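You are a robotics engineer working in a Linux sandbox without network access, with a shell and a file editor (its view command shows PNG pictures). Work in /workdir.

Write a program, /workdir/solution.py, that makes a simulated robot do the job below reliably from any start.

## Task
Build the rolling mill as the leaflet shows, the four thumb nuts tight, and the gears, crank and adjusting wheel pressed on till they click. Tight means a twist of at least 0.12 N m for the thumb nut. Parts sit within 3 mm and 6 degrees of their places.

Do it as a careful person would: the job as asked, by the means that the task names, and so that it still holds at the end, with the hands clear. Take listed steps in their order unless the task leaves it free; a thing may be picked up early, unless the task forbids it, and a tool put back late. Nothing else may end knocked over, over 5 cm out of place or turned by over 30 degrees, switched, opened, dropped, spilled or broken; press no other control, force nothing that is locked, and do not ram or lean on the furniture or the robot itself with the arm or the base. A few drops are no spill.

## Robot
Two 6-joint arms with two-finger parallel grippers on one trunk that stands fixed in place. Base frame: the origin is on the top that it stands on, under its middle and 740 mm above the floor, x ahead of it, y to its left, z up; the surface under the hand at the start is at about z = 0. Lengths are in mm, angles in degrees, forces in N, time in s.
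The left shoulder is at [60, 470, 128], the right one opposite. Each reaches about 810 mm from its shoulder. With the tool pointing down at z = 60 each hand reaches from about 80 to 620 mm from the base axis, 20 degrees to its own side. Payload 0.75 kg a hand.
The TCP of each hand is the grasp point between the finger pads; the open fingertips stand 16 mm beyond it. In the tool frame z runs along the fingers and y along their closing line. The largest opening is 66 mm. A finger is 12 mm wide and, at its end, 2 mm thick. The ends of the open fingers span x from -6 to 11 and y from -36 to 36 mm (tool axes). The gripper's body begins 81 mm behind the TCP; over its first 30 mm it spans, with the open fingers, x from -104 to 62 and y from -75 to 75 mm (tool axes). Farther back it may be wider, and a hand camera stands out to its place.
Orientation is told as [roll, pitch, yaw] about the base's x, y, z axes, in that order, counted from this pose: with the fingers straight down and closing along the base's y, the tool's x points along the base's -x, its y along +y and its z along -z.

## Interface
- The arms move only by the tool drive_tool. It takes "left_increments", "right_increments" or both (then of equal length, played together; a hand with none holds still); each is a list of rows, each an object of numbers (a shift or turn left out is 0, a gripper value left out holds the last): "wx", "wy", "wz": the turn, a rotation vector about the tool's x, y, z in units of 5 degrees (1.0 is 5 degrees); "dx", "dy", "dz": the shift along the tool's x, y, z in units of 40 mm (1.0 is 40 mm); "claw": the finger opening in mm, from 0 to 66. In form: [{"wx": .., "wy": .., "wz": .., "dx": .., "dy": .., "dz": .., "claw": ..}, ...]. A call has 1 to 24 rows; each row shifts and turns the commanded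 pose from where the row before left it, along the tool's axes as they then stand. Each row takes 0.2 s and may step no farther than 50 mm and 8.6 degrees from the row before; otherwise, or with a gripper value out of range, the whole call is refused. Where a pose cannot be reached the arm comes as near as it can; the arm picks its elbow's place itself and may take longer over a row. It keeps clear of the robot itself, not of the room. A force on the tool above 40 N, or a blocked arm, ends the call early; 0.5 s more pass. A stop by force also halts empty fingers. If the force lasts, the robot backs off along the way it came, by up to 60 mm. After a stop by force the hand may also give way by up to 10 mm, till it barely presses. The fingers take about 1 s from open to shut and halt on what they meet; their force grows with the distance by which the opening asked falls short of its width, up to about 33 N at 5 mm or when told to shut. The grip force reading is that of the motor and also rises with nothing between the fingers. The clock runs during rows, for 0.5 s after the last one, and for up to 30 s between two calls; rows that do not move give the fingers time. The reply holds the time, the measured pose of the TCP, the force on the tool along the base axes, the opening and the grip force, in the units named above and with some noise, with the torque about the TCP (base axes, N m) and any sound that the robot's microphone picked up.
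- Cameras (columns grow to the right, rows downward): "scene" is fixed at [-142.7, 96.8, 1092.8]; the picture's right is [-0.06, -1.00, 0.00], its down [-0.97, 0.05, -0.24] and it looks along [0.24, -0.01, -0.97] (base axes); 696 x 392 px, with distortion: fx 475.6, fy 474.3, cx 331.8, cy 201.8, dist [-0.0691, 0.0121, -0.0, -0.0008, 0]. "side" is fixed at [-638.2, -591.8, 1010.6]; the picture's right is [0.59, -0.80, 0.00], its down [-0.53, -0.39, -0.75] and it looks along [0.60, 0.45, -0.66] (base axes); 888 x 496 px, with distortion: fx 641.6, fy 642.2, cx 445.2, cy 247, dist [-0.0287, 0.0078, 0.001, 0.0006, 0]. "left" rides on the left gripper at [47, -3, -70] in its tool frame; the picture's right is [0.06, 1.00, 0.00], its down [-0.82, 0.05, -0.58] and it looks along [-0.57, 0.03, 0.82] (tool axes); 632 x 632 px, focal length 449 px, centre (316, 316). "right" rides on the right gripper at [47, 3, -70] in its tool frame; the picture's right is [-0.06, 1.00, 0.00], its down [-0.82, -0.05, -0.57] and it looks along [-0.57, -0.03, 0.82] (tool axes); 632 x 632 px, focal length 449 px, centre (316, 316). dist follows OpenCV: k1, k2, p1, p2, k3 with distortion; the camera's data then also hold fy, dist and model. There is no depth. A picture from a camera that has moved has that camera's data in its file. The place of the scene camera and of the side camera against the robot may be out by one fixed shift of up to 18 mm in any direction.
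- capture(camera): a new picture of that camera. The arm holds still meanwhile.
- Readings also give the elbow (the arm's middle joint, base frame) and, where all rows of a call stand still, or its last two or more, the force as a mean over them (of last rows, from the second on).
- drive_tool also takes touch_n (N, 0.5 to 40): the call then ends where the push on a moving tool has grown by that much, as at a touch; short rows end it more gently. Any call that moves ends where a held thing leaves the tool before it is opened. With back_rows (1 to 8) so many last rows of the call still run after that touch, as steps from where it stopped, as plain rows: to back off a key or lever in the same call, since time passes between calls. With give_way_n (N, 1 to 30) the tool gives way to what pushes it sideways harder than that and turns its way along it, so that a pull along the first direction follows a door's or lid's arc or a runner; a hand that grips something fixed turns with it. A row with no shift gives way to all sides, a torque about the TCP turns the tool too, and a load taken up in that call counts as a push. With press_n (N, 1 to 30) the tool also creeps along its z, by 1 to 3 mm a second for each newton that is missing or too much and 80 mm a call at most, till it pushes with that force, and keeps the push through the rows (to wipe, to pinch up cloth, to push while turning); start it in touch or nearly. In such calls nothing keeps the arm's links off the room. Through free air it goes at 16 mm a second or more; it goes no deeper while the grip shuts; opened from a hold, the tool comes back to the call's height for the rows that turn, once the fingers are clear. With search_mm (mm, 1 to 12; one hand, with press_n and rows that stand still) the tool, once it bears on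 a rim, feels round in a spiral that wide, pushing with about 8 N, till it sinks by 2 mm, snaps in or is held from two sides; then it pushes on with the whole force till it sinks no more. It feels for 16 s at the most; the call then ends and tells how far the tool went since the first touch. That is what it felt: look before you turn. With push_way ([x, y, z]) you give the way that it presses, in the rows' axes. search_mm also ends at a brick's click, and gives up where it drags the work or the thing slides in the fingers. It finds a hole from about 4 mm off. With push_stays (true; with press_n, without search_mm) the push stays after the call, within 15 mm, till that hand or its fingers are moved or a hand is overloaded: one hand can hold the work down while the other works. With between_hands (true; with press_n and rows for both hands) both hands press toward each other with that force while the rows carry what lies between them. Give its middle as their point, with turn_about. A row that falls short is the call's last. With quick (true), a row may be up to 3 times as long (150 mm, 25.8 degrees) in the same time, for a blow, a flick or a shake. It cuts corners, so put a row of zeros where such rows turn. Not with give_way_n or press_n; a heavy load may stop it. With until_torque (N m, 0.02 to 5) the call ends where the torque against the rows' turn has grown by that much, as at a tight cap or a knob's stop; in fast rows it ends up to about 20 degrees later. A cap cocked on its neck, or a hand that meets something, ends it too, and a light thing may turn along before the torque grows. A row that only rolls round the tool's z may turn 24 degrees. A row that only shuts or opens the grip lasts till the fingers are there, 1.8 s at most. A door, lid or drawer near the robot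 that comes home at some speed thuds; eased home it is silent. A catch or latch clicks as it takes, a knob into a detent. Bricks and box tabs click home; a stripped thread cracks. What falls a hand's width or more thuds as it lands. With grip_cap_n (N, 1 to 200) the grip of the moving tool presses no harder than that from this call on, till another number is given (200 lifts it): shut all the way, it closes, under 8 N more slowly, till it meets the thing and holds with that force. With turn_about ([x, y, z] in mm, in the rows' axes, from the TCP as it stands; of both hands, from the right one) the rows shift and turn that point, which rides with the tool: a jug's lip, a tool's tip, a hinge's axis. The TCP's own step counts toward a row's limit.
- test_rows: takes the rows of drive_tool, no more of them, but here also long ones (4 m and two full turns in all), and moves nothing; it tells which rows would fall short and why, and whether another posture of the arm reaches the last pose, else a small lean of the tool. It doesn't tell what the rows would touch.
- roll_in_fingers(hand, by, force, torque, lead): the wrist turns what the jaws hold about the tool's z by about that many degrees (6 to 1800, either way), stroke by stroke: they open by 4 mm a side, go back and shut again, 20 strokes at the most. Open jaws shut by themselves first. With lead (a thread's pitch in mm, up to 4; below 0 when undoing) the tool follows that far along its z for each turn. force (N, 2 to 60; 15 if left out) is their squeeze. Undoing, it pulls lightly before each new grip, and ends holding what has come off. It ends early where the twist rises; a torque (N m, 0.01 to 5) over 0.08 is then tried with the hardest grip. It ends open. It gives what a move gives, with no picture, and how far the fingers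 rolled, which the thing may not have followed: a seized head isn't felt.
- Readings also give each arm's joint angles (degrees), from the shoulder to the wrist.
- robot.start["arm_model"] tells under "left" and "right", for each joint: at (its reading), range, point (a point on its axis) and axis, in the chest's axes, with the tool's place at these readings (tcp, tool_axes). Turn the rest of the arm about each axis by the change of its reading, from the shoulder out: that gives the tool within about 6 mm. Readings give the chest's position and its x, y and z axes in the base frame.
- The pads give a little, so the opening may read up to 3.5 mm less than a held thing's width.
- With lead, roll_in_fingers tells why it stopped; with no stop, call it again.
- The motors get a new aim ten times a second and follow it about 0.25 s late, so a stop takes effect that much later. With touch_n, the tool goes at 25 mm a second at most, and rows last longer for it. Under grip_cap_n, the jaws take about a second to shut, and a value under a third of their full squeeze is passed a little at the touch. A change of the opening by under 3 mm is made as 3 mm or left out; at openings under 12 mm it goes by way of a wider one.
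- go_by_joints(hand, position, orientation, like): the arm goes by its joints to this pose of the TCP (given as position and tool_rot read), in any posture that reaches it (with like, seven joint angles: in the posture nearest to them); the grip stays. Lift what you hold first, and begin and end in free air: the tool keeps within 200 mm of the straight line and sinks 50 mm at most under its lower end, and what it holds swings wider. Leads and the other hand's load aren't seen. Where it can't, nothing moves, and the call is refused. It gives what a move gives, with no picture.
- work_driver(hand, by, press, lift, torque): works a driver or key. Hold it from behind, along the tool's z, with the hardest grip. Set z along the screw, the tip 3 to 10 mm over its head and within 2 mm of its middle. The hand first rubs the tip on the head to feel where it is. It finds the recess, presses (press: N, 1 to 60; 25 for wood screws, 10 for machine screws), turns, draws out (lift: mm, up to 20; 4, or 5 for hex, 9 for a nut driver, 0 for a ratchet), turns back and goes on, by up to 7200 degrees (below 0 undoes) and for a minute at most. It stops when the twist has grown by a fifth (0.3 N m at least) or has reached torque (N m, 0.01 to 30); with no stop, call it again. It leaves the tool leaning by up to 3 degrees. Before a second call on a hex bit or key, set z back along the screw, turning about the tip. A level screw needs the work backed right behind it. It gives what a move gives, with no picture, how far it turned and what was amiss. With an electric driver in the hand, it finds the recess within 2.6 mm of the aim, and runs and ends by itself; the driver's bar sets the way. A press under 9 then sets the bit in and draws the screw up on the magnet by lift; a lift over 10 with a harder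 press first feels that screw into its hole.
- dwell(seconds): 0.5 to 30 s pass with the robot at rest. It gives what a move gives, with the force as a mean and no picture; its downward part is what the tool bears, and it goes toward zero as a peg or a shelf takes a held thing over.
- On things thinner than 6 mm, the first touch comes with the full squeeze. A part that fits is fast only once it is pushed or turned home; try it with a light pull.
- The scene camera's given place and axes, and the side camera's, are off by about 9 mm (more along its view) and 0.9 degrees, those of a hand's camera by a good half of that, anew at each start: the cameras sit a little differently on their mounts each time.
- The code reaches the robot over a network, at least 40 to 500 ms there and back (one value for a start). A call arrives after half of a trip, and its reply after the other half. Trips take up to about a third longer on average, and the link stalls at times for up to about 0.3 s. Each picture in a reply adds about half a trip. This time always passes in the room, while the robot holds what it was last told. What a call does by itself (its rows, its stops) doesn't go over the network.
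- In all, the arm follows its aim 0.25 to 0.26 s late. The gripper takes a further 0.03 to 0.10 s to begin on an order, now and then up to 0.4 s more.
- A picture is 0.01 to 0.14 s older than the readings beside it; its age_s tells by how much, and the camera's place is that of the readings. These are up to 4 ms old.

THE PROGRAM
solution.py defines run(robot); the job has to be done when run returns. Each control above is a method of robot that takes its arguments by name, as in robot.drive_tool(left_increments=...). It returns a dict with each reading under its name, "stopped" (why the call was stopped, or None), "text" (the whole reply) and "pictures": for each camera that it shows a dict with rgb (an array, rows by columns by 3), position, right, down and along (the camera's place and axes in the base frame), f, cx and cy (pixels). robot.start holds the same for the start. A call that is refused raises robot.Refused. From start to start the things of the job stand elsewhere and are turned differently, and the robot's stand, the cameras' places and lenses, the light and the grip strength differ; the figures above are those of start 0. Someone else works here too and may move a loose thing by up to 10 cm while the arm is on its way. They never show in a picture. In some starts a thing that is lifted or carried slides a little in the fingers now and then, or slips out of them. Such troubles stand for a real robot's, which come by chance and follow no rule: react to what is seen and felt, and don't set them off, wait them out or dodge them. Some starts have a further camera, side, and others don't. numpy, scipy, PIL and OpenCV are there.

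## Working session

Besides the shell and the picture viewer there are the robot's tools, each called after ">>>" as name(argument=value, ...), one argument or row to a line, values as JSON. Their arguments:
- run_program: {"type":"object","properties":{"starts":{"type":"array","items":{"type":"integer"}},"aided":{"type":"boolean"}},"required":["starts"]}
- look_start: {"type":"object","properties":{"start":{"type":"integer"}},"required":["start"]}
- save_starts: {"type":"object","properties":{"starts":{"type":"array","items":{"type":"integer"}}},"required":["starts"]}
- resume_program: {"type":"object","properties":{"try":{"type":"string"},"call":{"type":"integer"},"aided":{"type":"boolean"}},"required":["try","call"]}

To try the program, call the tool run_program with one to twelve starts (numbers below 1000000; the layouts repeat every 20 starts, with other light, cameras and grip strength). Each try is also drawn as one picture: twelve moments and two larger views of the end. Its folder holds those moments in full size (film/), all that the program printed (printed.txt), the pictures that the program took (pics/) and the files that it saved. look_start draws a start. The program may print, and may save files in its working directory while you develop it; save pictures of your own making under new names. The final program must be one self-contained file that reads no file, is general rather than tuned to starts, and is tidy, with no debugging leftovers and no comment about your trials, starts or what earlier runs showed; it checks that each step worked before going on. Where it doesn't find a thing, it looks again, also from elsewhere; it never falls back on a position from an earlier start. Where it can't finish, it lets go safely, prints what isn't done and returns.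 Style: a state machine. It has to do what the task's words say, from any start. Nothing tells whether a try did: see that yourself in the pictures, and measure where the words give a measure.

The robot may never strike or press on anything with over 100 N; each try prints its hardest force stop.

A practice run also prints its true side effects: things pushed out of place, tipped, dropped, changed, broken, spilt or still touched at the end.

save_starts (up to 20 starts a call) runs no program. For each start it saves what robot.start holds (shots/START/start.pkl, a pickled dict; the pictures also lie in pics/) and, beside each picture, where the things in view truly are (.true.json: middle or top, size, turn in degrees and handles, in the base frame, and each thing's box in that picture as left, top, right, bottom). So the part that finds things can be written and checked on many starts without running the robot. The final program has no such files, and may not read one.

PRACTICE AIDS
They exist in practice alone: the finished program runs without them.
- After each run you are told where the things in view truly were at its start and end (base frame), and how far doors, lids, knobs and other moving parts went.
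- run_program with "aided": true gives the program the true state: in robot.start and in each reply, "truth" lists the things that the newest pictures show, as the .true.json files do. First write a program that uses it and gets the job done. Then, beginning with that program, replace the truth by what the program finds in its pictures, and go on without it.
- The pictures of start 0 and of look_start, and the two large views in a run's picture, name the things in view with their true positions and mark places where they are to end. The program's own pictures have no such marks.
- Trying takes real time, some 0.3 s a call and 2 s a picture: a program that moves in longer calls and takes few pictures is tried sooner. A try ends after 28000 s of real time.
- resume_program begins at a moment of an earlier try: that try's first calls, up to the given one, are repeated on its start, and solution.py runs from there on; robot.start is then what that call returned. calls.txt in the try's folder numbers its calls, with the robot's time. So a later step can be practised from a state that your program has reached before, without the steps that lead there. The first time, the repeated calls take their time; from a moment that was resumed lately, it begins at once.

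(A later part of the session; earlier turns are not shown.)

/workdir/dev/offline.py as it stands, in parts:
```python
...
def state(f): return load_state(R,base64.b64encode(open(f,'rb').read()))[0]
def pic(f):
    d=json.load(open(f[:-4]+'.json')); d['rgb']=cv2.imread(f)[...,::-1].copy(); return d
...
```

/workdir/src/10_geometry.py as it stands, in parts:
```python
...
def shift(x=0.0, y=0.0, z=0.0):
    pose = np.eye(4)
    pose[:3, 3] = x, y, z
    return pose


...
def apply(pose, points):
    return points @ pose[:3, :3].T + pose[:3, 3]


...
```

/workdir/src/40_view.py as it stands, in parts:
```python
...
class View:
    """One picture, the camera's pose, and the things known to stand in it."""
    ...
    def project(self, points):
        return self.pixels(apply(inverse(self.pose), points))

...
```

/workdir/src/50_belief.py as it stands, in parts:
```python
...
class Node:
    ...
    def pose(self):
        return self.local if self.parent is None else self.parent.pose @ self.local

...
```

```bash
cd /workdir; R=runs/027_start28; sed -n '/choose gear/,$p' $R/log.txt | grep -v "sight r \(yoke\|spacer\|pressure\|bottom\|plain\|grooved\)" | cut -c1-170 | sed 's/  */ /g'
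```

```text
[ 537 302] == choose gear off seat [-0.05 0.26 -0.24 1.11 1.01 -0. ]
[ 539 308] travel l [310. 400. 230.] off [ 0.83 -0.66 0.1 -0.12 -0.02 -0.11] q [ 15. -19. 109. 1. 91. 15.]
[ 539 308] == reach gear 
[ 540 310] travel r [ 143.79 -215.13 94.22] off [-2.16 -0.12 0.61 0.24 0.36 0.3 ] q [ 72. 4. 116. -1. 78. 10.]
[ 541 312] sight r gear True 0.56 886 [ 1.24 -1.9 0.55 -0.02 0.02 -9.3 ] alt 0.56
[ 543 314] creep r 1 off [-0. -0.7 -0.5 -0.1 0.1 0.2]
[ 544 315] sight r gear True 0.60 1246 [-0.03 -0.19 -0.09 -0.06 -0.02 1.36] alt 0.60
[ 548 318] creep r 4 off [0.4 0.1 0. 0.2 0.1 0.1]
[ 548 318] == grasp gear 
[ 549 320] grip 0 -> 30.7 32.9
[ 551 323] sight r gear True 0.57 1290 [ 0.61 0.37 0.32 -5.28 1.65 0.03] alt 0.57
[ 551 323] == carry gear inhand [-2.27 0.03 -0.29 1.15 5.4 0.38]
[ 553 351] travel r [ 159.54 -102.4 75.98] off [-4.96 -0.76 0.85 0.32 -1.32 0.04] q [ 69. 11. 154. -21. -65. -10.]
[ 553 351] == align gear inhand [-2.27 0.03 -0.29 1.15 5.4 0.38]
[ 554 353] sight r gear True 0.46 1300 [-0.11 0.05 -0.36 -0.39 0.43 -0. ] alt 0.48
[ 554 354] sight r frame True 0.65 279 [-2.09 2.53 1.55 0.27 0.23 -0.1 ] alt 0.64
[ 555 357] sight r gear True 0.46 1295 [-0.08 0.07 -0.13 -0.04 0.15 -0.01] alt 0.45
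[ 555 357] sight r frame True 0.66 422 [-0.47 0.11 0.03 0.02 0.07 0.07] alt 0.66
[ 559 362] creep r 4 off [-0.6 0.3 0.3 -0.2 -0.1 -0.1]
[ 559 362] == insert gear inhand [-2.48 0.15 -0.24 0.83 6.07 0.33] off seat [-0.58 0.27 32.05 -0.17 -0.13 -0.08]
[ 560 363] feed lag [-2. -1.1 -0. -0.3 0.3 -0. ] dq [-0.2 -0.2 0. -0.3 -0.3 0.1] F [-0.3, -3.1, -0.4]
[ 561 369] feed lag [-1.7 -0.7 1.5 -0.2 0.2 -0. ] dq [ 0. -0.1 -0.3 0. 0.1 0.1] F [0.0, -6.7, 1.7]
[ 562 377] feed lag [-0.2 -1.1 0.5 0. 0.1 0.1] dq [ 0.3 -0.2 -0. 0.4 0.1 -0. ] F [-1.2, -4.2, 1.3]
[ 563 385] feed lag [ 0.4 -1.1 0.9 -0.3 -0.1 -0.1] dq [ 0.1 0.1 -0.1 -0.2 -0.2 -0.1] F [-0.5, -4.2, 1.0]
[ 564 394] feed lag [ 0.4 -1. -0.1 -0.2 -0.2 -0.1] dq [-0. -0.1 0. -0.4 0.1 0.1] F [-0.2, -4.0, 2.8]
[ 565 397] sight r gear True 0.48 1060 [ 0.12 -0.01 -0.29 -1.33 0.48 -0.02] alt 0.48
[ 565 397] sight r frame True 0.61 297 [-0.31 0.87 0.64 0.06 -0.29 -0.08] alt 0.63
[ 565 398] == shift_grip gear inhand [-2.92 0.14 -0.08 1.05 7.44 0.43]
[ 566 417] bear 0 F [ 0.6 -3.2 2.4] [ 0.11 -0.9 0.65 -1.22 0.21 -0.08]
[ 567 420] grip 40 -> 40.6 0.0
[ 569 425] grip 23.5 -> 23.8 0.1
[ 570 430] feed lag [ 0.1 -3.3 1.7 -0.6 0.1 -0. ] dq [ 0.4 -0. -0.2 0.1 -0.3 -0. ] F [-2.1, -2.5, 2.4]
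[ 571 435] feed lag [ 0.2 -4. 2. -0.8 -0.2 -0.2] dq [ 0.2 -0.1 -0.3 -0.5 -0.2 0.1] F [-1.0, -2.7, 1.8]
[ 571 435] == press gear inhand [-4.22 0.02 5.78 1.05 7.44 0.43] off seat [ 0.22 -3.97 0.76 -0.82 -0.17 -0.16]
[ 572 443] bear 3 F [-0.5 -2.9 0.5] [-0.38 -6.42 0.55 -1.51 0.02 -0.14]
[ 573 453] bear 6 F [ -2.7 -11.7 2.1] [-0.86 -7.55 0.43 -1.8 0.26 -0.06]
[ 574 465] bear 9 F [ -2.5 -14.4 1.8] [-1.38 -8.26 0.17 -1.92 0.49 -0.01]
[ 575 477] <drive_tool> heard: snap
[ 575 477] bear 12 F [ -3.9 -18.1 1.4] [-0.84 -8.22 -1.12 -1.99 0.42 -0.03]
[ 575 477] == release gear inhand [-4.22 0.02 5.78 1.05 7.44 0.43] off seat [-0.84 -8.22 -1.12 -1.99 0.42 -0.03]
[ 576 489] bear 0 F [-1.5 -2.9 1.6] [ -2.24 -10.78 -0.3 -2.68 0.73 0.04]
[ 577 494] grip 42 -> 41.8 0.0
[ 578 495] == check gear 
[ 579 497] grip 66 -> 65.8 0.2
[ 580 498] sight r frame True 0.57 652 [-1.22 0.25 1.33 0.14 -0.06 0. ] 
[ 580 499] sight r gear True 0.52 955 [-0.95 -1.19 1.65 -0.4 -0.03 -0.01] alt 0.50
[ 580 499] == choose gear off seat [-0.71 -0.89 1.48 -0.33 -0.06 -0. ]
[ 580 500] == reach gear 
[ 582 510] travel r [ 145.62 -155.53 94.21] off [ 1.26 -2.13 -0.38 0.35 1. 0.4 ] q [ 67. 9. 109. 12. 74. 45.]
[ 583 512] sight r gear True 0.61 874 [ 0.84 -0.92 1.3 -0.06 -0.01 2.83] alt 0.61
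[ 585 514] creep r 1 off [ 1.3 1.5 0. -0. 0.1 -0.1]
[ 586 516] sight r gear True 0.61 1248 [ 0.41 -0.04 0.16 -0.06 0.05 -1.3 ] alt 0.61
[ 590 520] creep r 4 off [-1.3 0.6 -0.4 -0.2 -0.2 0.2]
[ 590 520] == grasp gear 
[ 591 522] grip 0 -> 30.4 33.0
[ 593 526] sight r gear True 0.61 1217 [ 1.55 0.88 -0.91 4.03 -7.6 -0. ] alt 0.63
[ 593 526] == carry gear inhand [ 1.06 -0.21 0.52 -1.78 -8.38 -0.71]
[ 595 542] travel r [ 155.72 -102.07 111.29] off [-3.65 -2.46 -0.7 0.72 -1.4 -0.76] q [ 84. -6. 151. 18. -37. -47.]
[ 595 542] == align gear inhand [ 1.06 -0.21 0.52 -1.78 -8.38 -0.71]
[ 596 545] sight r gear True 0.48 1248 [-3.37 -1.04 -0.58 0.37 1.22 0.06] alt 0.53
[ 596 545] sight r frame True 0.62 389 [-0.19 1.81 -0.07 0.1 -0.02 -0. ] alt 0.70
[ 596 545] sight r gear True 0.45 936 [ 0.75 1.14 -0.53 -0.23 0.93 0.01] 
[ 599 552] creep r 3 off [-0.5 3.8 -0.2 1.1 0.3 0.1]
[ 600 554] sight r gear True 0.54 1249 [-0.47 -0.13 0.27 -0.19 -0.1 -0.53] alt 0.57
[ 600 555] sight r frame True 0.66 379 [-0.62 0.59 -0.16 0.11 -0.21 0.02] alt 0.75
[ 600 555] sight r gear True 0.48 994 [-0.08 0.22 0.23 0.11 0.34 -0. ] 
[ 604 563] creep r 4 off [ 2. 0.8 -0.6 0.2 -0.1 0.1]
[ 606 567] sight r gear True 0.52 1246 [-0.15 -0.1 -0.28 0.01 0.03 -0.02] alt 0.58
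[ 606 567] sight r frame True 0.66 352 [-1.03 -0.07 0.52 0.06 -0.06 0.03] alt 0.71
[ 606 568] sight r gear True 0.53 1043 [-0.01 0.4 -0.21 0.1 0.34 -0. ] 
[ 608 572] creep r 2 off [ 0.7 0.7 0.4 0.3 -0.1 0.3]
[ 609 574] sight r gear True 0.54 1243 [-0.04 -0.05 -0.63 -0.22 0.19 -0.11] alt 0.58
[ 609 574] sight r frame True 0.67 349 [-1. 0.45 -0.16 0.1 -0.14 0.08] alt 0.73
[ 609 574] sight r gear True 0.53 1047 [-0.18 -0.17 -0.2 0.17 0.25 -0. ] 
[ 613 581] creep r 4 off [-0.5 0.5 0.4 0.1 0.1 -0. ]
[ 613 581] == insert gear inhand [ 3.37 -0.49 2.86 -2.27 -7.11 -0.34] off seat [-0.53 0.46 15.28 0.15 0.05 -0. ]
[ 614 583] feed lag [-1.5 0.4 0.5 -0.2 0.5 -0.6] dq [-0.1 0. 0.1 -0.7 -0.6 0.1] F [0.1, -3.4, 1.0]
[ 615 587] feed lag [-3. 0.6 2. -0.2 0.6 -0.4] dq [-0.1 -0. -0.2 -0.7 -0.3 0.1] F [-0.9, -10.1, 1.6]
[ 616 595] feed lag [-5.2 0.1 4.3 -0.4 0.9 -0.6] dq [ 0.1 0. -0.6 -0.8 -0.3 -0.1] F [-0.5, -15.0, 3.0]
[ 617 598] sight r gear True 0.57 1270 [-1.65 -0.35 -0.44 -0.27 -0.91 -0.02] alt 0.58
[ 617 598] sight r frame True 0.71 292 [-0.66 0.78 0.19 0.11 -0.05 -0. ] alt 0.76
[ 617 598] sight r gear True 0.53 938 [-0.01 -0.19 -0.21 0.14 0.04 0. ] 
[ 617 598] SETBACK insert gear Setback('the gear is held up on its way in')
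[ 617 598] == recover gear inhand [ 4.7 -0.27 3.81 -1.86 -7.89 -0.1 ]
[ 618 610] == carry gear inhand [ 4.7 -0.27 3.81 -1.86 -7.89 -0.1 ]
[ 620 613] travel r [ 150.05 -102.87 113.01] off [ 0.39 -2.59 0.1 0.58 -0.03 -0.08] q [ 90. -2. 152. 31. -48. -67.]
[ 620 613] == align gear inhand [ 4.7 -0.27 3.81 -1.86 -7.89 -0.1 ]
[ 621 615] sight r gear True 0.42 1270 [-0.43 -0.11 0.81 0.03 -0.22 -0. ] alt 0.45
[ 621 615] sight r frame True 0.67 393 [-0.79 1.71 0.05 0.14 -0.16 -0.03] alt 0.74
[ 621 615] sight r gear True 0.51 897 [-0.01 -0.11 0.84 -0.09 0.18 0. ] 
[ 624 620] creep r 3 off [-0.6 -0.7 0.1 -0.1 0.3 0.1]
[ 625 622] sight r gear True 0.47 1266 [-0.12 -0.16 0.5 -0.42 0.05 -0.1 ] alt 0.50
[ 625 623] sight r frame True 0.69 329 [-0.87 0.44 0.2 0.12 -0.21 0.09] alt 0.69
[ 625 623] sight r gear True 0.53 1070 [-0.13 -0.06 0.24 -0.06 0.2 -0. ] 
[ 629 630] creep r 4 off [ 0.9 1.8 -1.4 0.7 -0. 0.4]
[ 631 634] sight r gear True 0.45 1267 [-0.01 0.01 0.13 0.17 -0.17 -0.04] alt 0.46
[ 631 634] sight r frame True 0.63 341 [-0.85 -0.06 -0.12 0.07 -0.16 0.12] alt 0.65
[ 631 634] sight r gear True 0.49 1096 [-0.25 0.08 0.29 0.01 0.06 -0.01] 
[ 633 639] creep r 2 off [-1.9 -1.8 1.9 -0.5 0.5 -0.4]
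[ 634 641] sight r gear True 0.47 1268 [-0.01 0.17 0.06 0.36 0.07 -0.02] alt 0.47
[ 634 641] sight r frame True 0.71 327 [-0.9 0.89 0.2 0.1 -0.1 0.08] alt 0.76
[ 634 641] sight r gear True 0.54 1012 [ 0.1 -0.19 0.38 -0.02 0.1 0. ] 
[ 638 648] creep r 4 off [-2.2 -1.7 1.9 -0.6 0.4 -0.3]
[ 640 652] sight r gear True 0.45 1270 [ 0.04 0.03 -0. 0.22 -0.2 -0.01] alt 0.46
[ 640 653] sight r frame True 0.66 356 [-0.69 0.06 0.18 0.04 -0.13 0.13] alt 0.74
[ 640 653] sight r gear True 0.51 1057 [-0.09 0.09 0.33 0.02 0.08 -0. ] 
[ 642 657] creep r 2 off [-2.1 0.8 0.9 0.2 0.5 -0.3]
[ 643 659] sight r gear True 0.48 1274 [ 0.04 -0.09 -0.12 -0.16 -0.23 -0.02] alt 0.51
[ 643 659] sight r frame True 0.72 370 [-0.89 0. 0.15 0.06 -0.15 0.12] alt 0.75
[ 643 659] sight r gear True 0.52 956 [-0.26 0.01 0.16 -0.03 0.14 -0. ] 
[ 647 666] creep r 4 off [ 0. -0.2 -0.6 -0.2 -0.1 0. ]
[ 647 666] == insert gear inhand [ 5.69 -0.34 3.07 -1.94 -8.59 0.08] off seat [ 0.02 -0.23 14.29 -0.19 -0.08 0.02]
[ 648 669] feed lag [-0.1 -0.2 0.7 -0.1 -0.1 -0. ] dq [ 0. 0.1 -0.2 0.1 0.2 -0.2] F [-1.5, -7.3, 0.7]
[ 649 676] feed lag [-1.5 0.7 2.8 0.1 0.3 -0.2] dq [ 0. 0.3 -0.5 0. -0.1 -0.2] F [-1.1, -11.3, 1.4]
[ 650 686] feed lag [-3.6 -0.6 1.4 0. 0.3 -0.1] dq [ 0.5 -0.2 -0.2 0.5 -0.1 -0.5] F [1.3, -5.4, -0.4]
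[ 651 693] feed lag [-3.5 -0.9 3.4 -0.1 0.6 0.1] dq [ 0.2 0.1 -0.5 -0.3 -0. 0.3] F [-1.8, -12.6, 1.8]
[ 652 695] sight r gear True 0.59 1273 [ 0.19 -0.03 -0.9 -0.31 -0.38 0.17] alt 0.60
[ 652 696] sight r frame True 0.68 216 [-0.66 0.53 0.27 0.13 -0. 0.07] alt 0.74
[ 652 696] sight r gear True 0.49 1070 [-0.18 -0.19 -0.16 0.06 0.08 -0. ] 
[ 652 696] == shift_grip gear inhand [ 5.35 -0.25 3.57 -1.54 -8.89 0.09]
[ 653 712] bear 0 F [-1.5 -5.5 0.4] [-3.26 -0.92 3.58 -0.22 0.56 0.53]
[ 654 715] grip 40 -> 40.3 0.0
[ 656 717] grip 23.5 -> 23.5 0.0
[ 657 720] feed lag [-0.3 -1.3 0.8 -0.9 -0.1 -0.7] dq [-0.1 -0. -0.1 -0.6 0.5 -0.7] F [0.9, -5.0, 1.0]
[ 658 726] feed lag [-0.7 -1.3 1. -1.1 -0. -0.8] dq [-0.2 -0.1 -0.1 -0.9 0.7 -0.8] F [0.6, -2.9, 1.3]
[ 659 732] feed lag [-1.1 -0.1 0.4 -0.8 0. -0.7] dq [-0.2 -0.3 -0. -0.6 0.6 -0.8] F [-0.3, -3.5, 0.0]
[ 659 732] == press gear inhand [ 2.45 -0.11 8.82 -1.54 -8.89 0.09] off seat [-1.15 -0.06 0.76 -0.82 0.01 -0.7 ]
[ 660 741] bear 3 F [ 1.1 -8. 1.1] [-1.04 -1.59 -0.58 -1.41 0.02 -0.86]
[ 661 752] bear 6 F [ -1.6 -14.2 0.7] [-1.33 -1.03 -1.78 -1.17 -0.01 -0.31]
[ 662 763] <drive_tool> heard: snap
[ 662 763] bear 9 F [ -2.3 -22.6 1.4] [-0.7 -0.73 -2.43 -0.91 -0.2 0.08]
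[ 662 763] == release gear inhand [ 2.45 -0.11 8.82 -1.54 -8.89 0.09] off seat [-0.7 -0.73 -2.43 -0.91 -0.2 0.08]
[ 663 775] bear 0 F [ 0.4 -5.1 0.4] [-3.03 -2.26 -1.32 -1.79 0.31 -0.38]
[ 664 778] grip 42 -> 42.3 0.1
[ 665 779] == check gear 
[ 666 780] grip 66 -> 66.1 0.0
[ 667 782] sight r frame True 0.66 390 [-0.66 0.62 0.14 0.01 -0.17 0.07] 
[ 667 782] sight r gear True 0.55 1121 [-0.93 0.29 -2.94 0.39 -0.37 0.14] alt 0.58
[ 667 782] == choose crank off seat [-0.75 0.21 -2.81 0.37 -0.41 0.13]
[ 667 782] == reach crank 
[ 669 791] travel r [ 76.19 -167.39 95.42] off [ 2.1 2.57 0.16 -0.31 0.79 -0.35] q [ 90. 6. 111. -5. 75. -4.]
[ 670 792] sight r crank True 0.78 955 [ 1.17 1.8 -0.15 0.09 0.12 0.17] alt 0.78
[ 672 795] creep r 1 off [ 1. -0.5 0. 0.3 -0.1 -0. ]
[ 673 796] sight r crank True 0.74 879 [ 0.32 -0. -0.42 -0.05 -0.01 -0.15] alt 0.75
[ 677 800] creep r 4 off [ 1. -0.2 0.2 0.1 0.1 -0.3]
[ 677 800] == grasp crank 
[ 678 802] grip 0 -> 20.0 32.8
[ 680 805] sight r crank True 0.58 697 [-1.87 -0.14 0.32 0.73 2.47 0.97] alt 0.59
[ 680 805] == carry crank inhand [-0.85 0.45 -0.74 0.94 -2.47 -0.77]
[ 682 817] travel r [ 159.99 -120.23 76.23] off [-3.28 -2.53 -1.35 0.79 -1.29 0.38] q [ 63. 8. 156. -31. -63. 9.]
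[ 682 817] == align crank inhand [-0.85 0.45 -0.74 0.94 -2.47 -0.77]
[ 683 818] sight r crank True 0.42 713 [-0.01 0.1 -0.66 0.47 -0.42 -0.12] alt 0.43
[ 683 818] sight r frame True 0.61 470 [-0.6 -0.82 0.79 -0.03 0.33 -0.06] alt 0.64
[ 683 818] sight r gear False 0.42 172 [ 0.02 -0.08 0. -0.01 0.01 -0. ] 
[ 683 819] sight r gear True 0.49 427 [ 0.49 -0.28 0.65 -0.25 0.23 0. ] 
[ 686 824] creep r 3 off [ 0.9 0.5 -0.4 0.3 -0.2 -0.2]
[ 687 825] sight r crank True 0.44 718 [-0.13 -0.11 0.07 -0.75 -1.71 0.24] alt 0.46
[ 687 826] sight r frame True 0.64 546 [-0.56 0.46 0.24 -0.03 0.18 -0.08] alt 0.65
[ 687 826] sight r gear True 0.58 845 [ 0.52 -0.02 1.17 0.5 -0.22 -0. ] 
[ 691 832] creep r 4 off [ 1.1 0.9 0.6 -0.1 -0.4 -0.1]
[ 693 836] sight r crank True 0.41 721 [ 0.12 0.06 -0.9 -0.36 -1.44 0.02] alt 0.42
[ 693 836] sight r frame True 0.69 370 [-0.8 0. 0.57 -0.01 -0.15 0. ] alt 0.71
[ 693 836] sight r gear False 0.28 183 [-0.43 -0.38 0.09 -0.05 0. -0. ] 
[ 693 836] sight r gear True 0.49 513 [ 0.17 0.32 0.71 -0.1 -0.56 0.02] 
[ 695 839] creep r 2 off [ 2.2 0.1 2.9 0.2 -0.7 -0.1]
[ 696 841] sight r crank True 0.44 719 [ 0.12 0.07 -0.42 0.03 -1.13 -0.05] alt 0.42
[ 696 841] sight r frame True 0.60 507 [-0.31 0.67 0.02 -0.01 0.18 -0.09] alt 0.62
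[ 696 841] sight r gear True 0.56 772 [ 0.38 -0.42 0.14 0.06 -0. -0.01] 
[ 700 847] creep r 4 off [ 0.8 0.5 -0.6 0.1 -0.3 -0.3]
[ 700 847] == insert crank inhand [-2.48 0.2 0.61 0.42 2.16 -0.98] off seat [ 0.84 0.52 17.06 0.12 -0.34 -0.33]
[ 701 849] feed lag [-0.2 0.8 0.5 0.3 -0.1 0. ] dq [-0. 0.2 -0.1 -0.3 -0.1 0.1] F [0.2, -2.6, 2.0]
[ 702 850] feed lag [-0.5 1.1 0.4 0.3 -0.1 0.2] dq [ 0. 0.3 -0.1 -0.2 -0.3 0.2] F [0.7, -2.8, 2.1]
[ 703 853] feed lag [-0.2 1.2 0.1 0. -0.2 0.4] dq [ 0.2 0.2 0. 0.2 -0.4 0.2] F [-0.3, -2.8, 1.2]
[ 704 859] feed lag [ 0.2 1. 1.2 0.2 -0.1 0.3] dq [ 0.1 0.1 -0.2 -0.3 0. 0.5] F [-0.1, -3.9, 1.4]
[ 705 865] feed lag [ 0.4 1.1 2.8 0.3 -0.1 0.3] dq [ 0.2 0.2 -0.5 -0.3 0.2 0.6] F [-1.7, -13.4, 6.7]
[ 706 867] sight r crank True 0.49 727 [-0.04 -0.02 -0.31 -0.23 -0.47 0.03] alt 0.51
[ 706 867] sight r frame True 0.60 280 [-0.17 0.32 0.69 0.11 -0.29 0.05] alt 0.66
[ 706 867] sight r gear False 0.32 218 [-0.38 -0.58 0.69 -0.01 0.07 -0. ] 
[ 706 867] sight r gear True 0.57 1068 [-0.08 -0.02 -0.18 -0.17 0.07 0. ] 
[ 706 868] == press crank inhand [-2.67 0.15 0.8 0.21 2.61 -1.06] off seat [ 0.65 0.19 1.92 0.01 -0.37 0.36]
[ 707 886] bear 3 F [ -0.6 -11.6 2. ] [ 0.61 0.88 1.29 0.12 -0.37 0.3 ]
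[ 708 898] bear 6 F [ -2.5 -16.9 3.6] [ 0.51 0.97 1.18 0.13 -0.36 0.18]
[ 709 910] <drive_tool> heard: snap
[ 709 910] bear 9 F [ -1.8 -16.3 2.1] [ 0.08 1.13 -0.05 0.66 -0.17 -0.14]
[ 709 910] == release crank inhand [-2.67 0.15 0.8 0.21 2.61 -1.06] off seat [ 0.08 1.13 -0.05 0.66 -0.17 -0.14]
[ 710 925] bear 0 F [-1.4 -7.9 2.7] [ 0.12 0.94 -0.19 0.68 0.04 -0.26]
[ 711 928] grip 31.0 -> 31.0 0.1
[ 712 929] == check crank 
[ 713 931] grip 66 -> 66.1 0.1
[ 714 932] sight r frame True 0.70 296 [-0.59 -0.46 0.51 -0.02 -0.26 0.05] 
[ 714 932] sight r crank True 0.65 783 [ 0.85 -0.09 -0.14 0.44 -0.2 0.49] alt 0.65
[ 714 933] == choose adjusting wheel off seat [ 0.65 -0.08 -0.19 0.43 -0.16 0.48]
[ 714 933] == reach adjusting wheel 
[ 716 942] travel r [ 138.83 -292.76 106.21] off [ 0.78 -0.41 0.87 0.08 0.5 -0.01] q [ 68. -25. 139. -4. 64. -7.]
[ 717 944] sight r adjusting wheel True 0.80 1559 [ 0.92 -2.42 -1.08 -0.06 -0.17 -0.02] alt 0.80
[ 719 947] creep r 1 off [ 0.2 -0.9 -0.6 0.1 0.1 0.1]
[ 720 949] sight r adjusting wheel True 0.77 1843 [ 0.28 0.09 -0.26 -0.15 -0.16 -0.09] alt 0.77
[ 724 953] creep r 4 off [ 0.1 0. -0.6 0.1 0. 0.1]
[ 724 953] == grasp adjusting wheel 
[ 725 955] grip 0 -> 41.5 33.3
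[ 727 958] sight r adjusting wheel True 0.74 1557 [ 0.66 0.92 0.21 -0.38 -0.04 -0.85] alt 0.74
[ 727 958] == carry adjusting wheel inhand [-1.25 0.11 -0.21 0.26 0.29 0.85]
[ 728 964] travel r [169.4 10.42 213.92] off [-1.04 -3.75 2.89 -0.21 0.39 -0.32] q [79. 30. 51. -4. 97. -9.]
[ 728 964] == align adjusting wheel inhand [-1.25 0.11 -0.21 0.26 0.29 0.85]
[ 729 966] sight r adjusting wheel True 0.77 1562 [ 0.03 -0.1 -0.1 -0.19 -0.04 -0.06] alt 0.77
[ 729 966] sight r frame True 0.76 611 [ 0.03 -0.44 0.19 -0.08 -0.01 0.02] alt 0.76
[ 732 971] creep r 3 off [-0.8 -0.6 -0.3 -0.1 -0. -0.3]
[ 733 973] sight r adjusting wheel True 0.75 1564 [ 0.04 -0.01 -0.03 -0.03 -0.07 -0.04] alt 0.75
[ 733 973] sight r frame True 0.80 563 [ 0.2 0.08 -0.07 -0.06 0. 0. ] alt 0.80
[ 737 979] creep r 4 off [-1.5 1.7 0.3 0.4 0.2 0.2]
[ 739 983] sight r adjusting wheel True 0.75 1564 [ 0.02 -0. -0.02 -0.01 -0.02 -0.04] alt 0.75
[ 739 983] sight r frame True 0.77 585 [ 0.02 0.26 -0.04 -0.03 -0.01 -0.01] alt 0.79
[ 741 987] creep r 2 off [ 0.4 -0.1 -0.9 -0.3 0.2 0.2]
[ 742 989] sight r adjusting wheel True 0.74 1564 [-0.02 -0. 0.01 0. 0.04 -0.01] alt 0.74
[ 742 989] sight r frame True 0.77 580 [ 0.02 0.02 0.21 -0.02 -0. -0.01] alt 0.78
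[ 742 989] sight r thumb nut True 0.66 102 [ 0.03 -0.21 -0.02 0.01 -0.01 0.01] 
[ 746 995] creep r 4 off [-0.9 0.3 0.7 0.2 0.2 -0.2]
[ 746 995] == insert adjusting wheel inhand [-1.24 0.09 -0.08 0.45 0.42 0.99] off seat [-0.89 0.26 13.86 0.24 0.2 -0.15]
[ 747 996] feed lag [ 0.4 -0.3 -0. 0.1 -0. -0.2] dq [ 0.1 0.1 -0.1 -0. 0.1 -0.1] F [2.0, 7.2, 1.1]
[ 748 999] feed lag [ 0.6 -0.4 1.3 0.1 -0.2 -0.2] dq [ 0. 0.1 0. 0.1 0. -0.2] F [2.1, 7.8, 1.1]
[ 749 1007] feed lag [ 0.8 0.2 0.6 0.1 -0.2 -0.2] dq [ 0. 0. 0.1 0.1 0.1 -0.2] F [1.2, 8.5, 1.1]
[ 750 1015] feed lag [ 1.1 -0.3 0.6 0. -0.3 -0.2] dq [ 0. 0.1 -0. 0.2 0.1 -0.2] F [0.8, 8.3, 2.1]
[ 751 1020] feed lag [ 1.2 -0.3 3.1 0.3 -0.6 -0.2] dq [ 0. 0.4 -0.1 0.2 0.3 -0.2] F [1.2, 8.5, 4.5]
[ 752 1026] feed lag [ 1.2 -0.3 5.6 0.6 -0.9 -0.3] dq [ 0. 0.8 -0.3 0.2 0.5 -0.2] F [0.9, 7.5, 5.6]
[ 753 1032] feed lag [ 1.3 -0.3 8.1 0.7 -1. -0.2] dq [ 0. 0.9 0. 0.2 0.2 -0.1] F [0.4, 5.6, 6.6]
[ 754 1039] feed lag [ 1.4 -0.3 10.5 0.8 -1.1 -0.2] dq [-0. 1.1 0.2 0.3 0. -0.2] F [0.7, 5.5, 9.3]
[ 755 1046] feed lag [ 1.4 -0.2 13. 1. -1.3 -0.2] dq [ 0. 1.4 0.2 0.2 0. -0.2] F [0.0, 4.5, 9.8]
[ 756 1048] sight r adjusting wheel True 0.73 1559 [ 0.01 -0.03 -0.01 -0.09 0.02 -0.08] alt 0.73
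[ 756 1048] sight r frame True 0.74 725 [ 0.52 -0.02 -0.09 -0.02 -0.01 -0.02] alt 0.74
[ 756 1048] sight r thumb nut True 0.71 588 [-0.03 -0.11 -0.01 -0.2 -0.14 0.01] 
[ 756 1049] == press adjusting wheel inhand [-1.27 0.09 -0.08 0.49 0.51 1.07] off seat [ 0.5 0.04 1.53 0.92 -1.35 -0.11]
[ 757 1066] bear 3 F [0.5 4.8 4.6] [ 1.59 0.37 1.84 1.11 -1.55 -0.09]
[ 758 1076] bear 6 F [-0.2 2.4 8.4] [ 1.54 0.29 1.7 1.27 -1.66 -0.12]
[ 759 1087] bear 9 F [ 1.6 5.9 13.2] [ 1.21 0.18 1.21 1.55 -1.62 -0.23]
[ 760 1099] <drive_tool> heard: snap
[ 760 1099] bear 12 F [ 1.5 5.5 16.1] [ 1.11 0.11 0.28 1.85 -1.71 -0.27]
[ 760 1099] == release adjusting wheel inhand [-1.27 0.09 -0.08 0.49 0.51 1.07] off seat [ 1.11 0.11 0.28 1.85 -1.71 -0.27]
[ 761 1109] bear 0 F [ 1.1 7.8 -0.9] [ 1.02 0.04 0.21 1.95 -1.91 -0.31]
[ 762 1112] grip 54 -> 54.5 0.0
[ 763 1113] == check adjusting wheel 
[ 764 1114] grip 66 -> 66.1 0.1
[ 765 1115] sight r frame True 0.75 760 [-0.13 0.21 0.03 0.04 0.03 0.01] 
[ 765 1116] sight r adjusting wheel True 0.74 1865 [-0.08 -0.55 0.49 -0.52 -0.12 -0.49] alt 0.74
[ 765 1116] == choose off seat [-0.02 -0.4 0.4 -0.49 -0.11 -0.48]
[ 765 1116] == finish 
[ 766 1120] travel r [ 310. -400. 230.] off [-1.14 -0.99 -3.91 -0.02 -0.47 0.05] q [ 18. -18. 108. -4. 87. 16.]
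```

View /workdir/runs/027_start28/film.png

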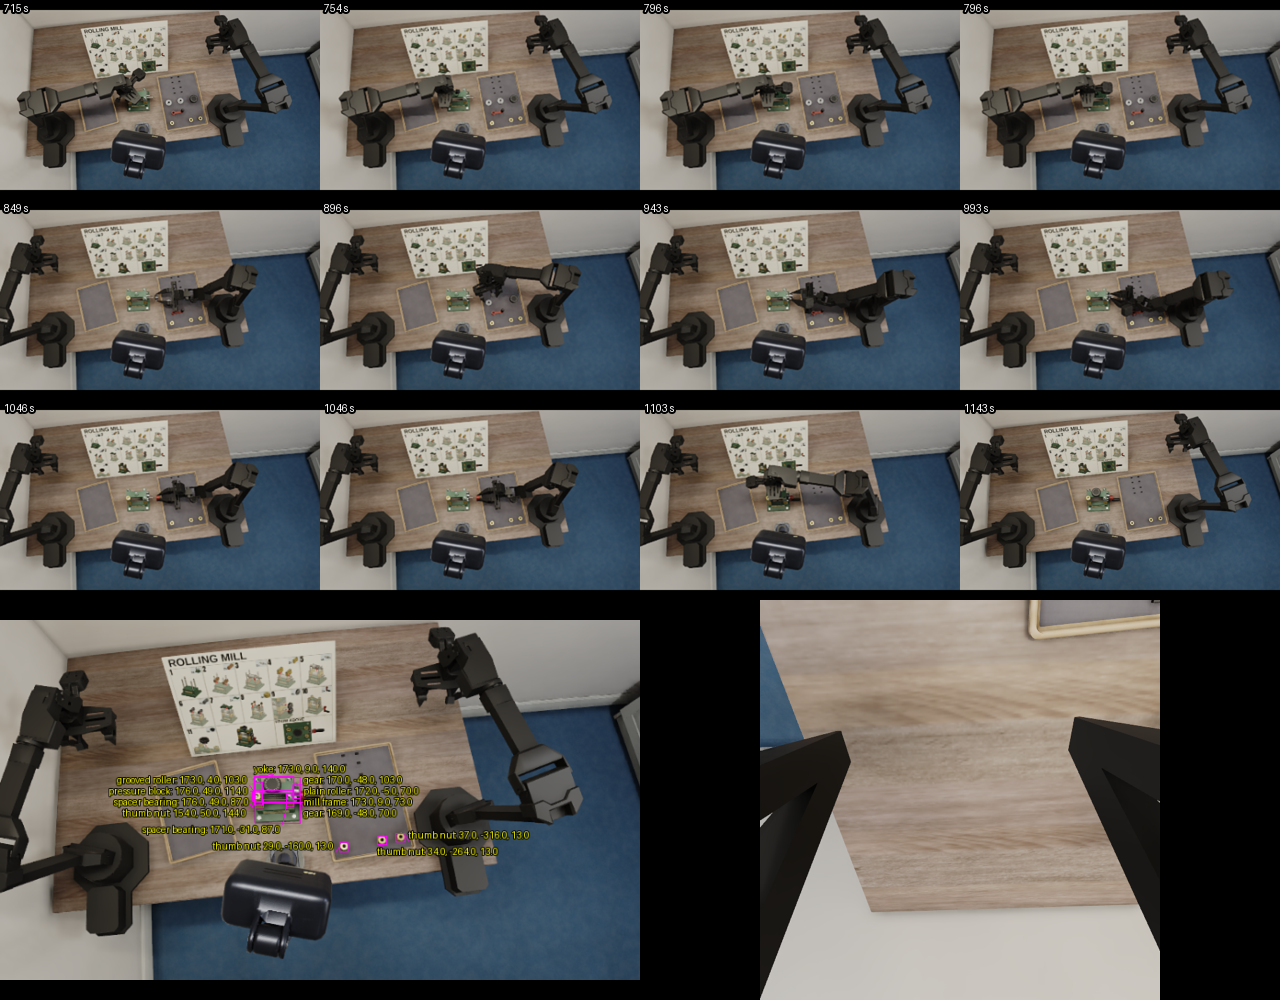

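```bash
cd /workdir; cat > dev/zoom.py <<'E'
"""zoom.py out cols x0 y0 size scale files: crops of overlays"""
import sys,cv2,numpy as np,os
out,cols,x0,y0,n,s=sys.argv[1],*map(int,sys.argv[2:6]),float(sys.argv[6]); ims=[]
for f in sys.argv[7:]:
    im=cv2.resize(cv2.imread(f)[y0:y0+n,x0:x0+n],None,fx=s,fy=s,interpolation=cv2.INTER_CUBIC); cv2.putText(im,os.path.basename(f)[:-4],(4,16),0,.5,(0,255,255),1); ims.append(im)
while len(ims)%cols: ims.append(0*ims[0])
cv2.imwrite(out,np.vstack([np.hstack(ims[i:i+cols]) for i in range(0,len(ims),cols)]))
E
R=runs/027_start28; python3 dev/zoom.py /tmp/m.png 4 300 400 360 1.25 $R/v0544.jpg $R/v0551.jpg $R/v0554.jpg $R/v0565.jpg $R/v0586.jpg $R/v0593.jpg $R/v0596.jpg $R/v0609.jpg $R/v0617.jpg $R/v0621.jpg $R/v0643.jpg $R/v0652.jpg
```

```text
(no output)
```

View /tmp/m.png

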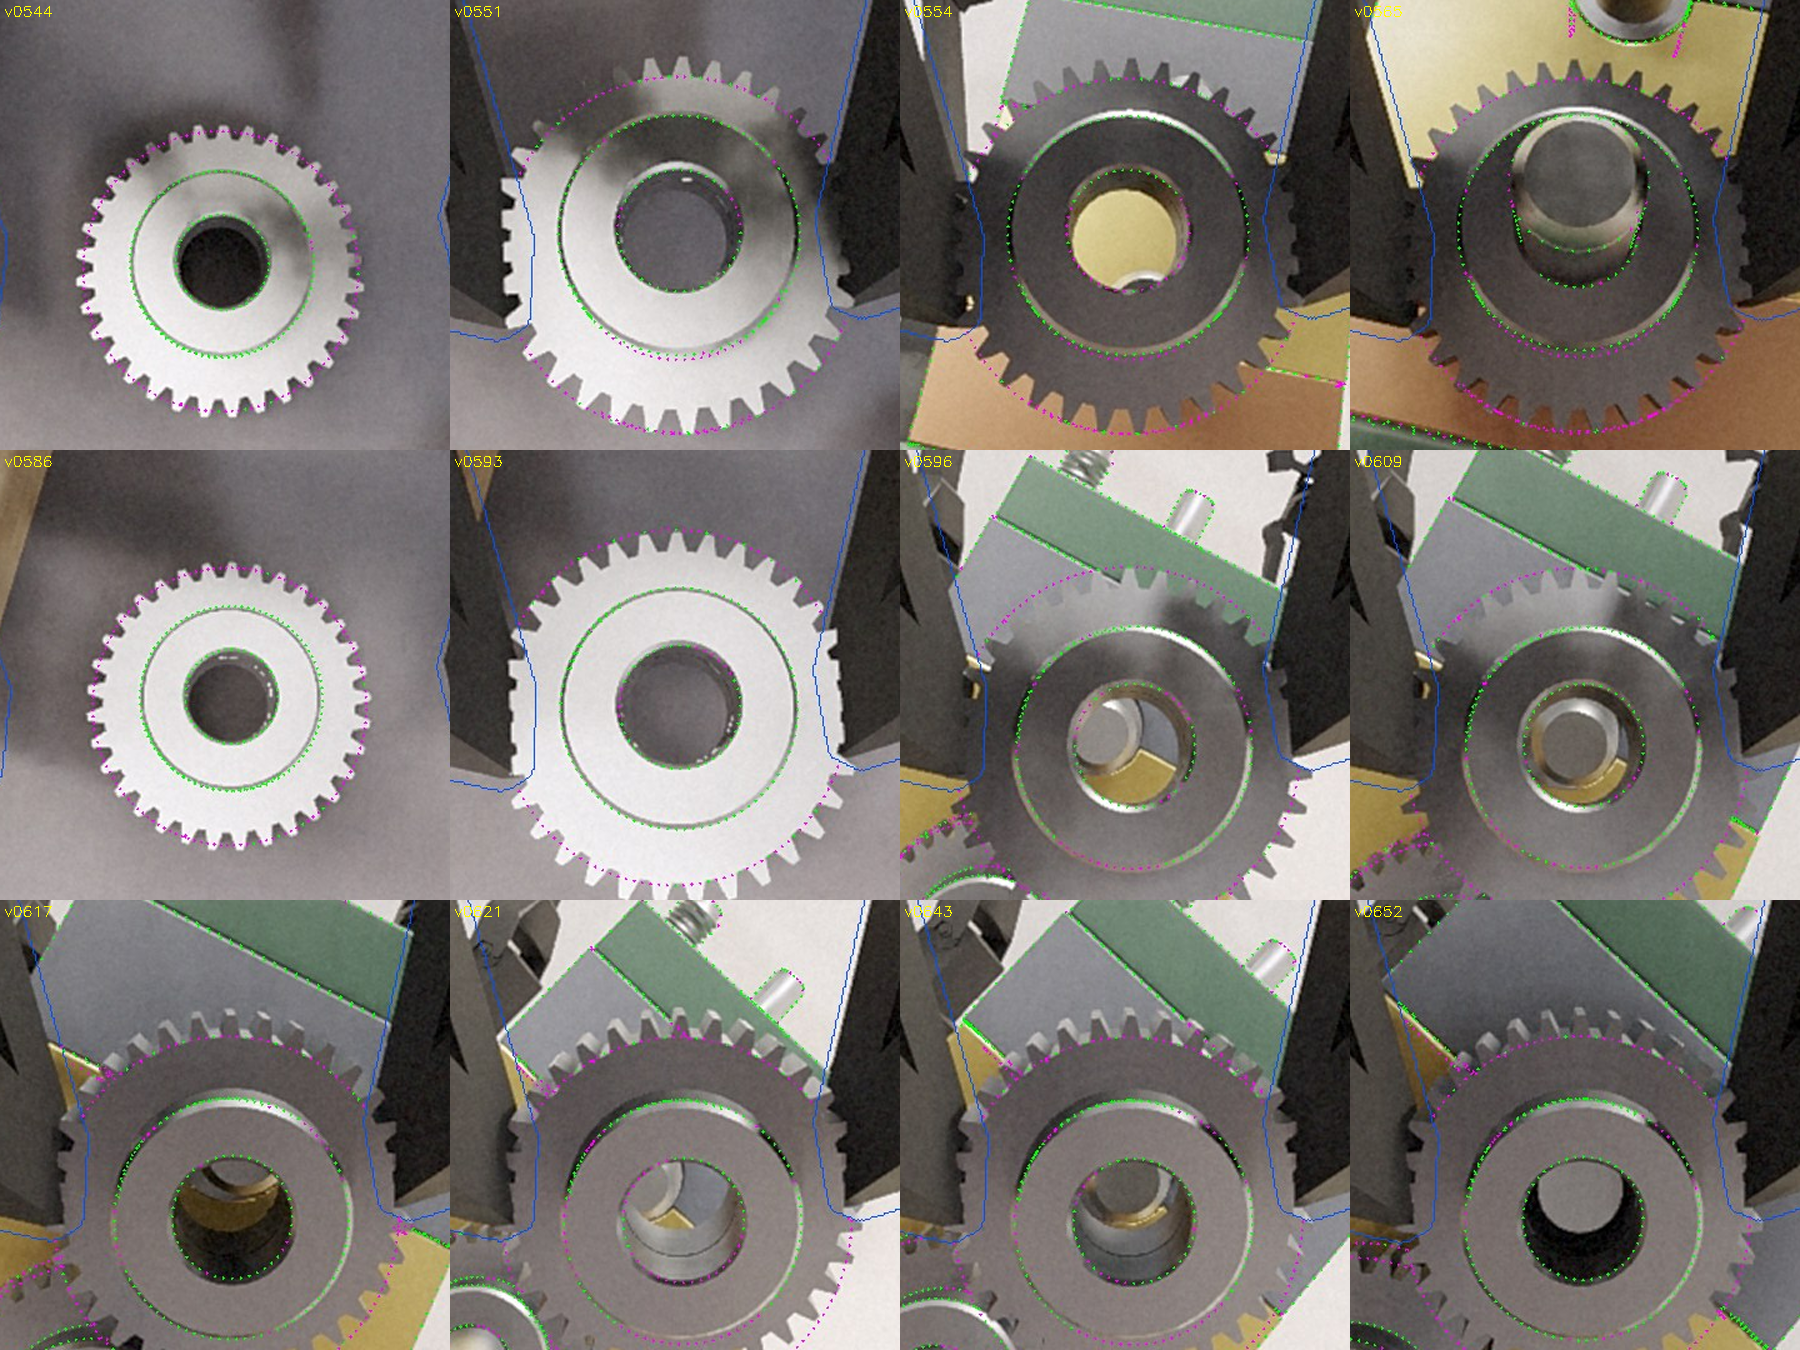

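```bash
cd /workdir; cat > /tmp/g.py <<'E'
exec(open('/workdir/dev/offline.py').read())
m=state('/workdir/runs/024_start28/s0586_choose.bin'); h=m.hand
p=pic('/workdir/runs/024_start28/pics/632_right.png')
v=View(p,h.camera.pose)
T=m.bench.frame.pose@m.seat@shift(z=-1)
best=None
a=np.radians(np.arange(0,360,.1)); r=np.arange(14,18.6,.05)
def polar(dx,dy):
    P=np.stack([dx+r[:,None]*np.cos(a),dy+r[:,None]*np.sin(a),8+0*r[:,None]*a],-1)
    im=cv2.remap(p['rgb'].astype(np.float32),v.project(apply(T,P)).astype(np.float32),None,cv2.INTER_CUBIC)
    return (im[...,0]-im[...,2])/(im.sum(-1)+1)
g=polar(0,0); F=np.fft.rfft(g[48]); n=np.abs(F[20:50]).argmax()+20; print('teeth',n)
for dx,dy in itertools.product(np.arange(-.4,.41,.1),repeat=2):
    s=np.abs(np.fft.rfft(polar(dx,dy),axis=1)[:,n]); s=(s**2).sum()
    if best is None or s>best[0]: best=(s,dx,dy)
print(best); g=polar(*best[1:]); ph=np.angle(np.fft.rfft(g[48])[n])
f=((a*n+ph)%(2*np.pi)/(2*np.pi)*20).astype(int)
prof=np.array([g[:,f==k].mean(1) for k in range(20)]).T
lo,hi=prof[2].mean(),prof[-2].mean()
for i in range(14,84,4): print('%.2f'%r[i],'fill %.2f'%(1-(prof[i].mean()-lo)/(hi-lo)))
E
python3 /tmp/g.py
```

```text
teeth 33
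(np.float32(2.8407265e+06), np.float64(-0.10000000000000009), np.float64(0.2999999999999998))
14.70 fill 1.00
14.90 fill 1.00
15.10 fill 0.98
15.30 fill 0.93
15.50 fill 0.84
15.70 fill 0.64
15.90 fill 0.44
16.10 fill 0.43
16.30 fill 0.40
16.50 fill 0.36
16.70 fill 0.32
16.90 fill 0.29
17.10 fill 0.24
17.30 fill 0.20
17.50 fill 0.13
17.70 fill 0.06
17.90 fill 0.01
18.10 fill -0.01
```

```bash
cd /workdir; ls; wc -l src/*; ls dev; ls runs | tail -20
```

```text
dev
pics
runs
shots
solution.py
src
start0
   18 src/00_head.py
   74 src/10_geometry.py
  125 src/20_shape.py
  157 src/30_parts.py
  209 src/40_view.py
   81 src/50_belief.py
   74 src/55_joints.py
  267 src/60_hand.py
  269 src/70_bench.py
   71 src/80_steps.py
  403 src/90_machine.py
 1748 total
armplot.py
base.py
build.py
dplot.py
ed.py
geo0.py
geo1.py
hooks.py
kin.py
lib0.py
lib1.py
mock.py
mont.py
offline.py
replay.py
sagfit.py
sfm.py
show.py
x_collect.py
x_fric.py
x_play.py
x_run.py
x_screw.py
x_skip.py
x_survey.py
zoom.py
016_start20
016_start23
016_start26
017_start20
017_start21
017_start26
017_start28
018_start20
018_start21
018_start26
018_start28
019_start28
020_start28
021_start28
022_start28
023_start28
024_start28
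025_start28
026_start28
027_start28
```

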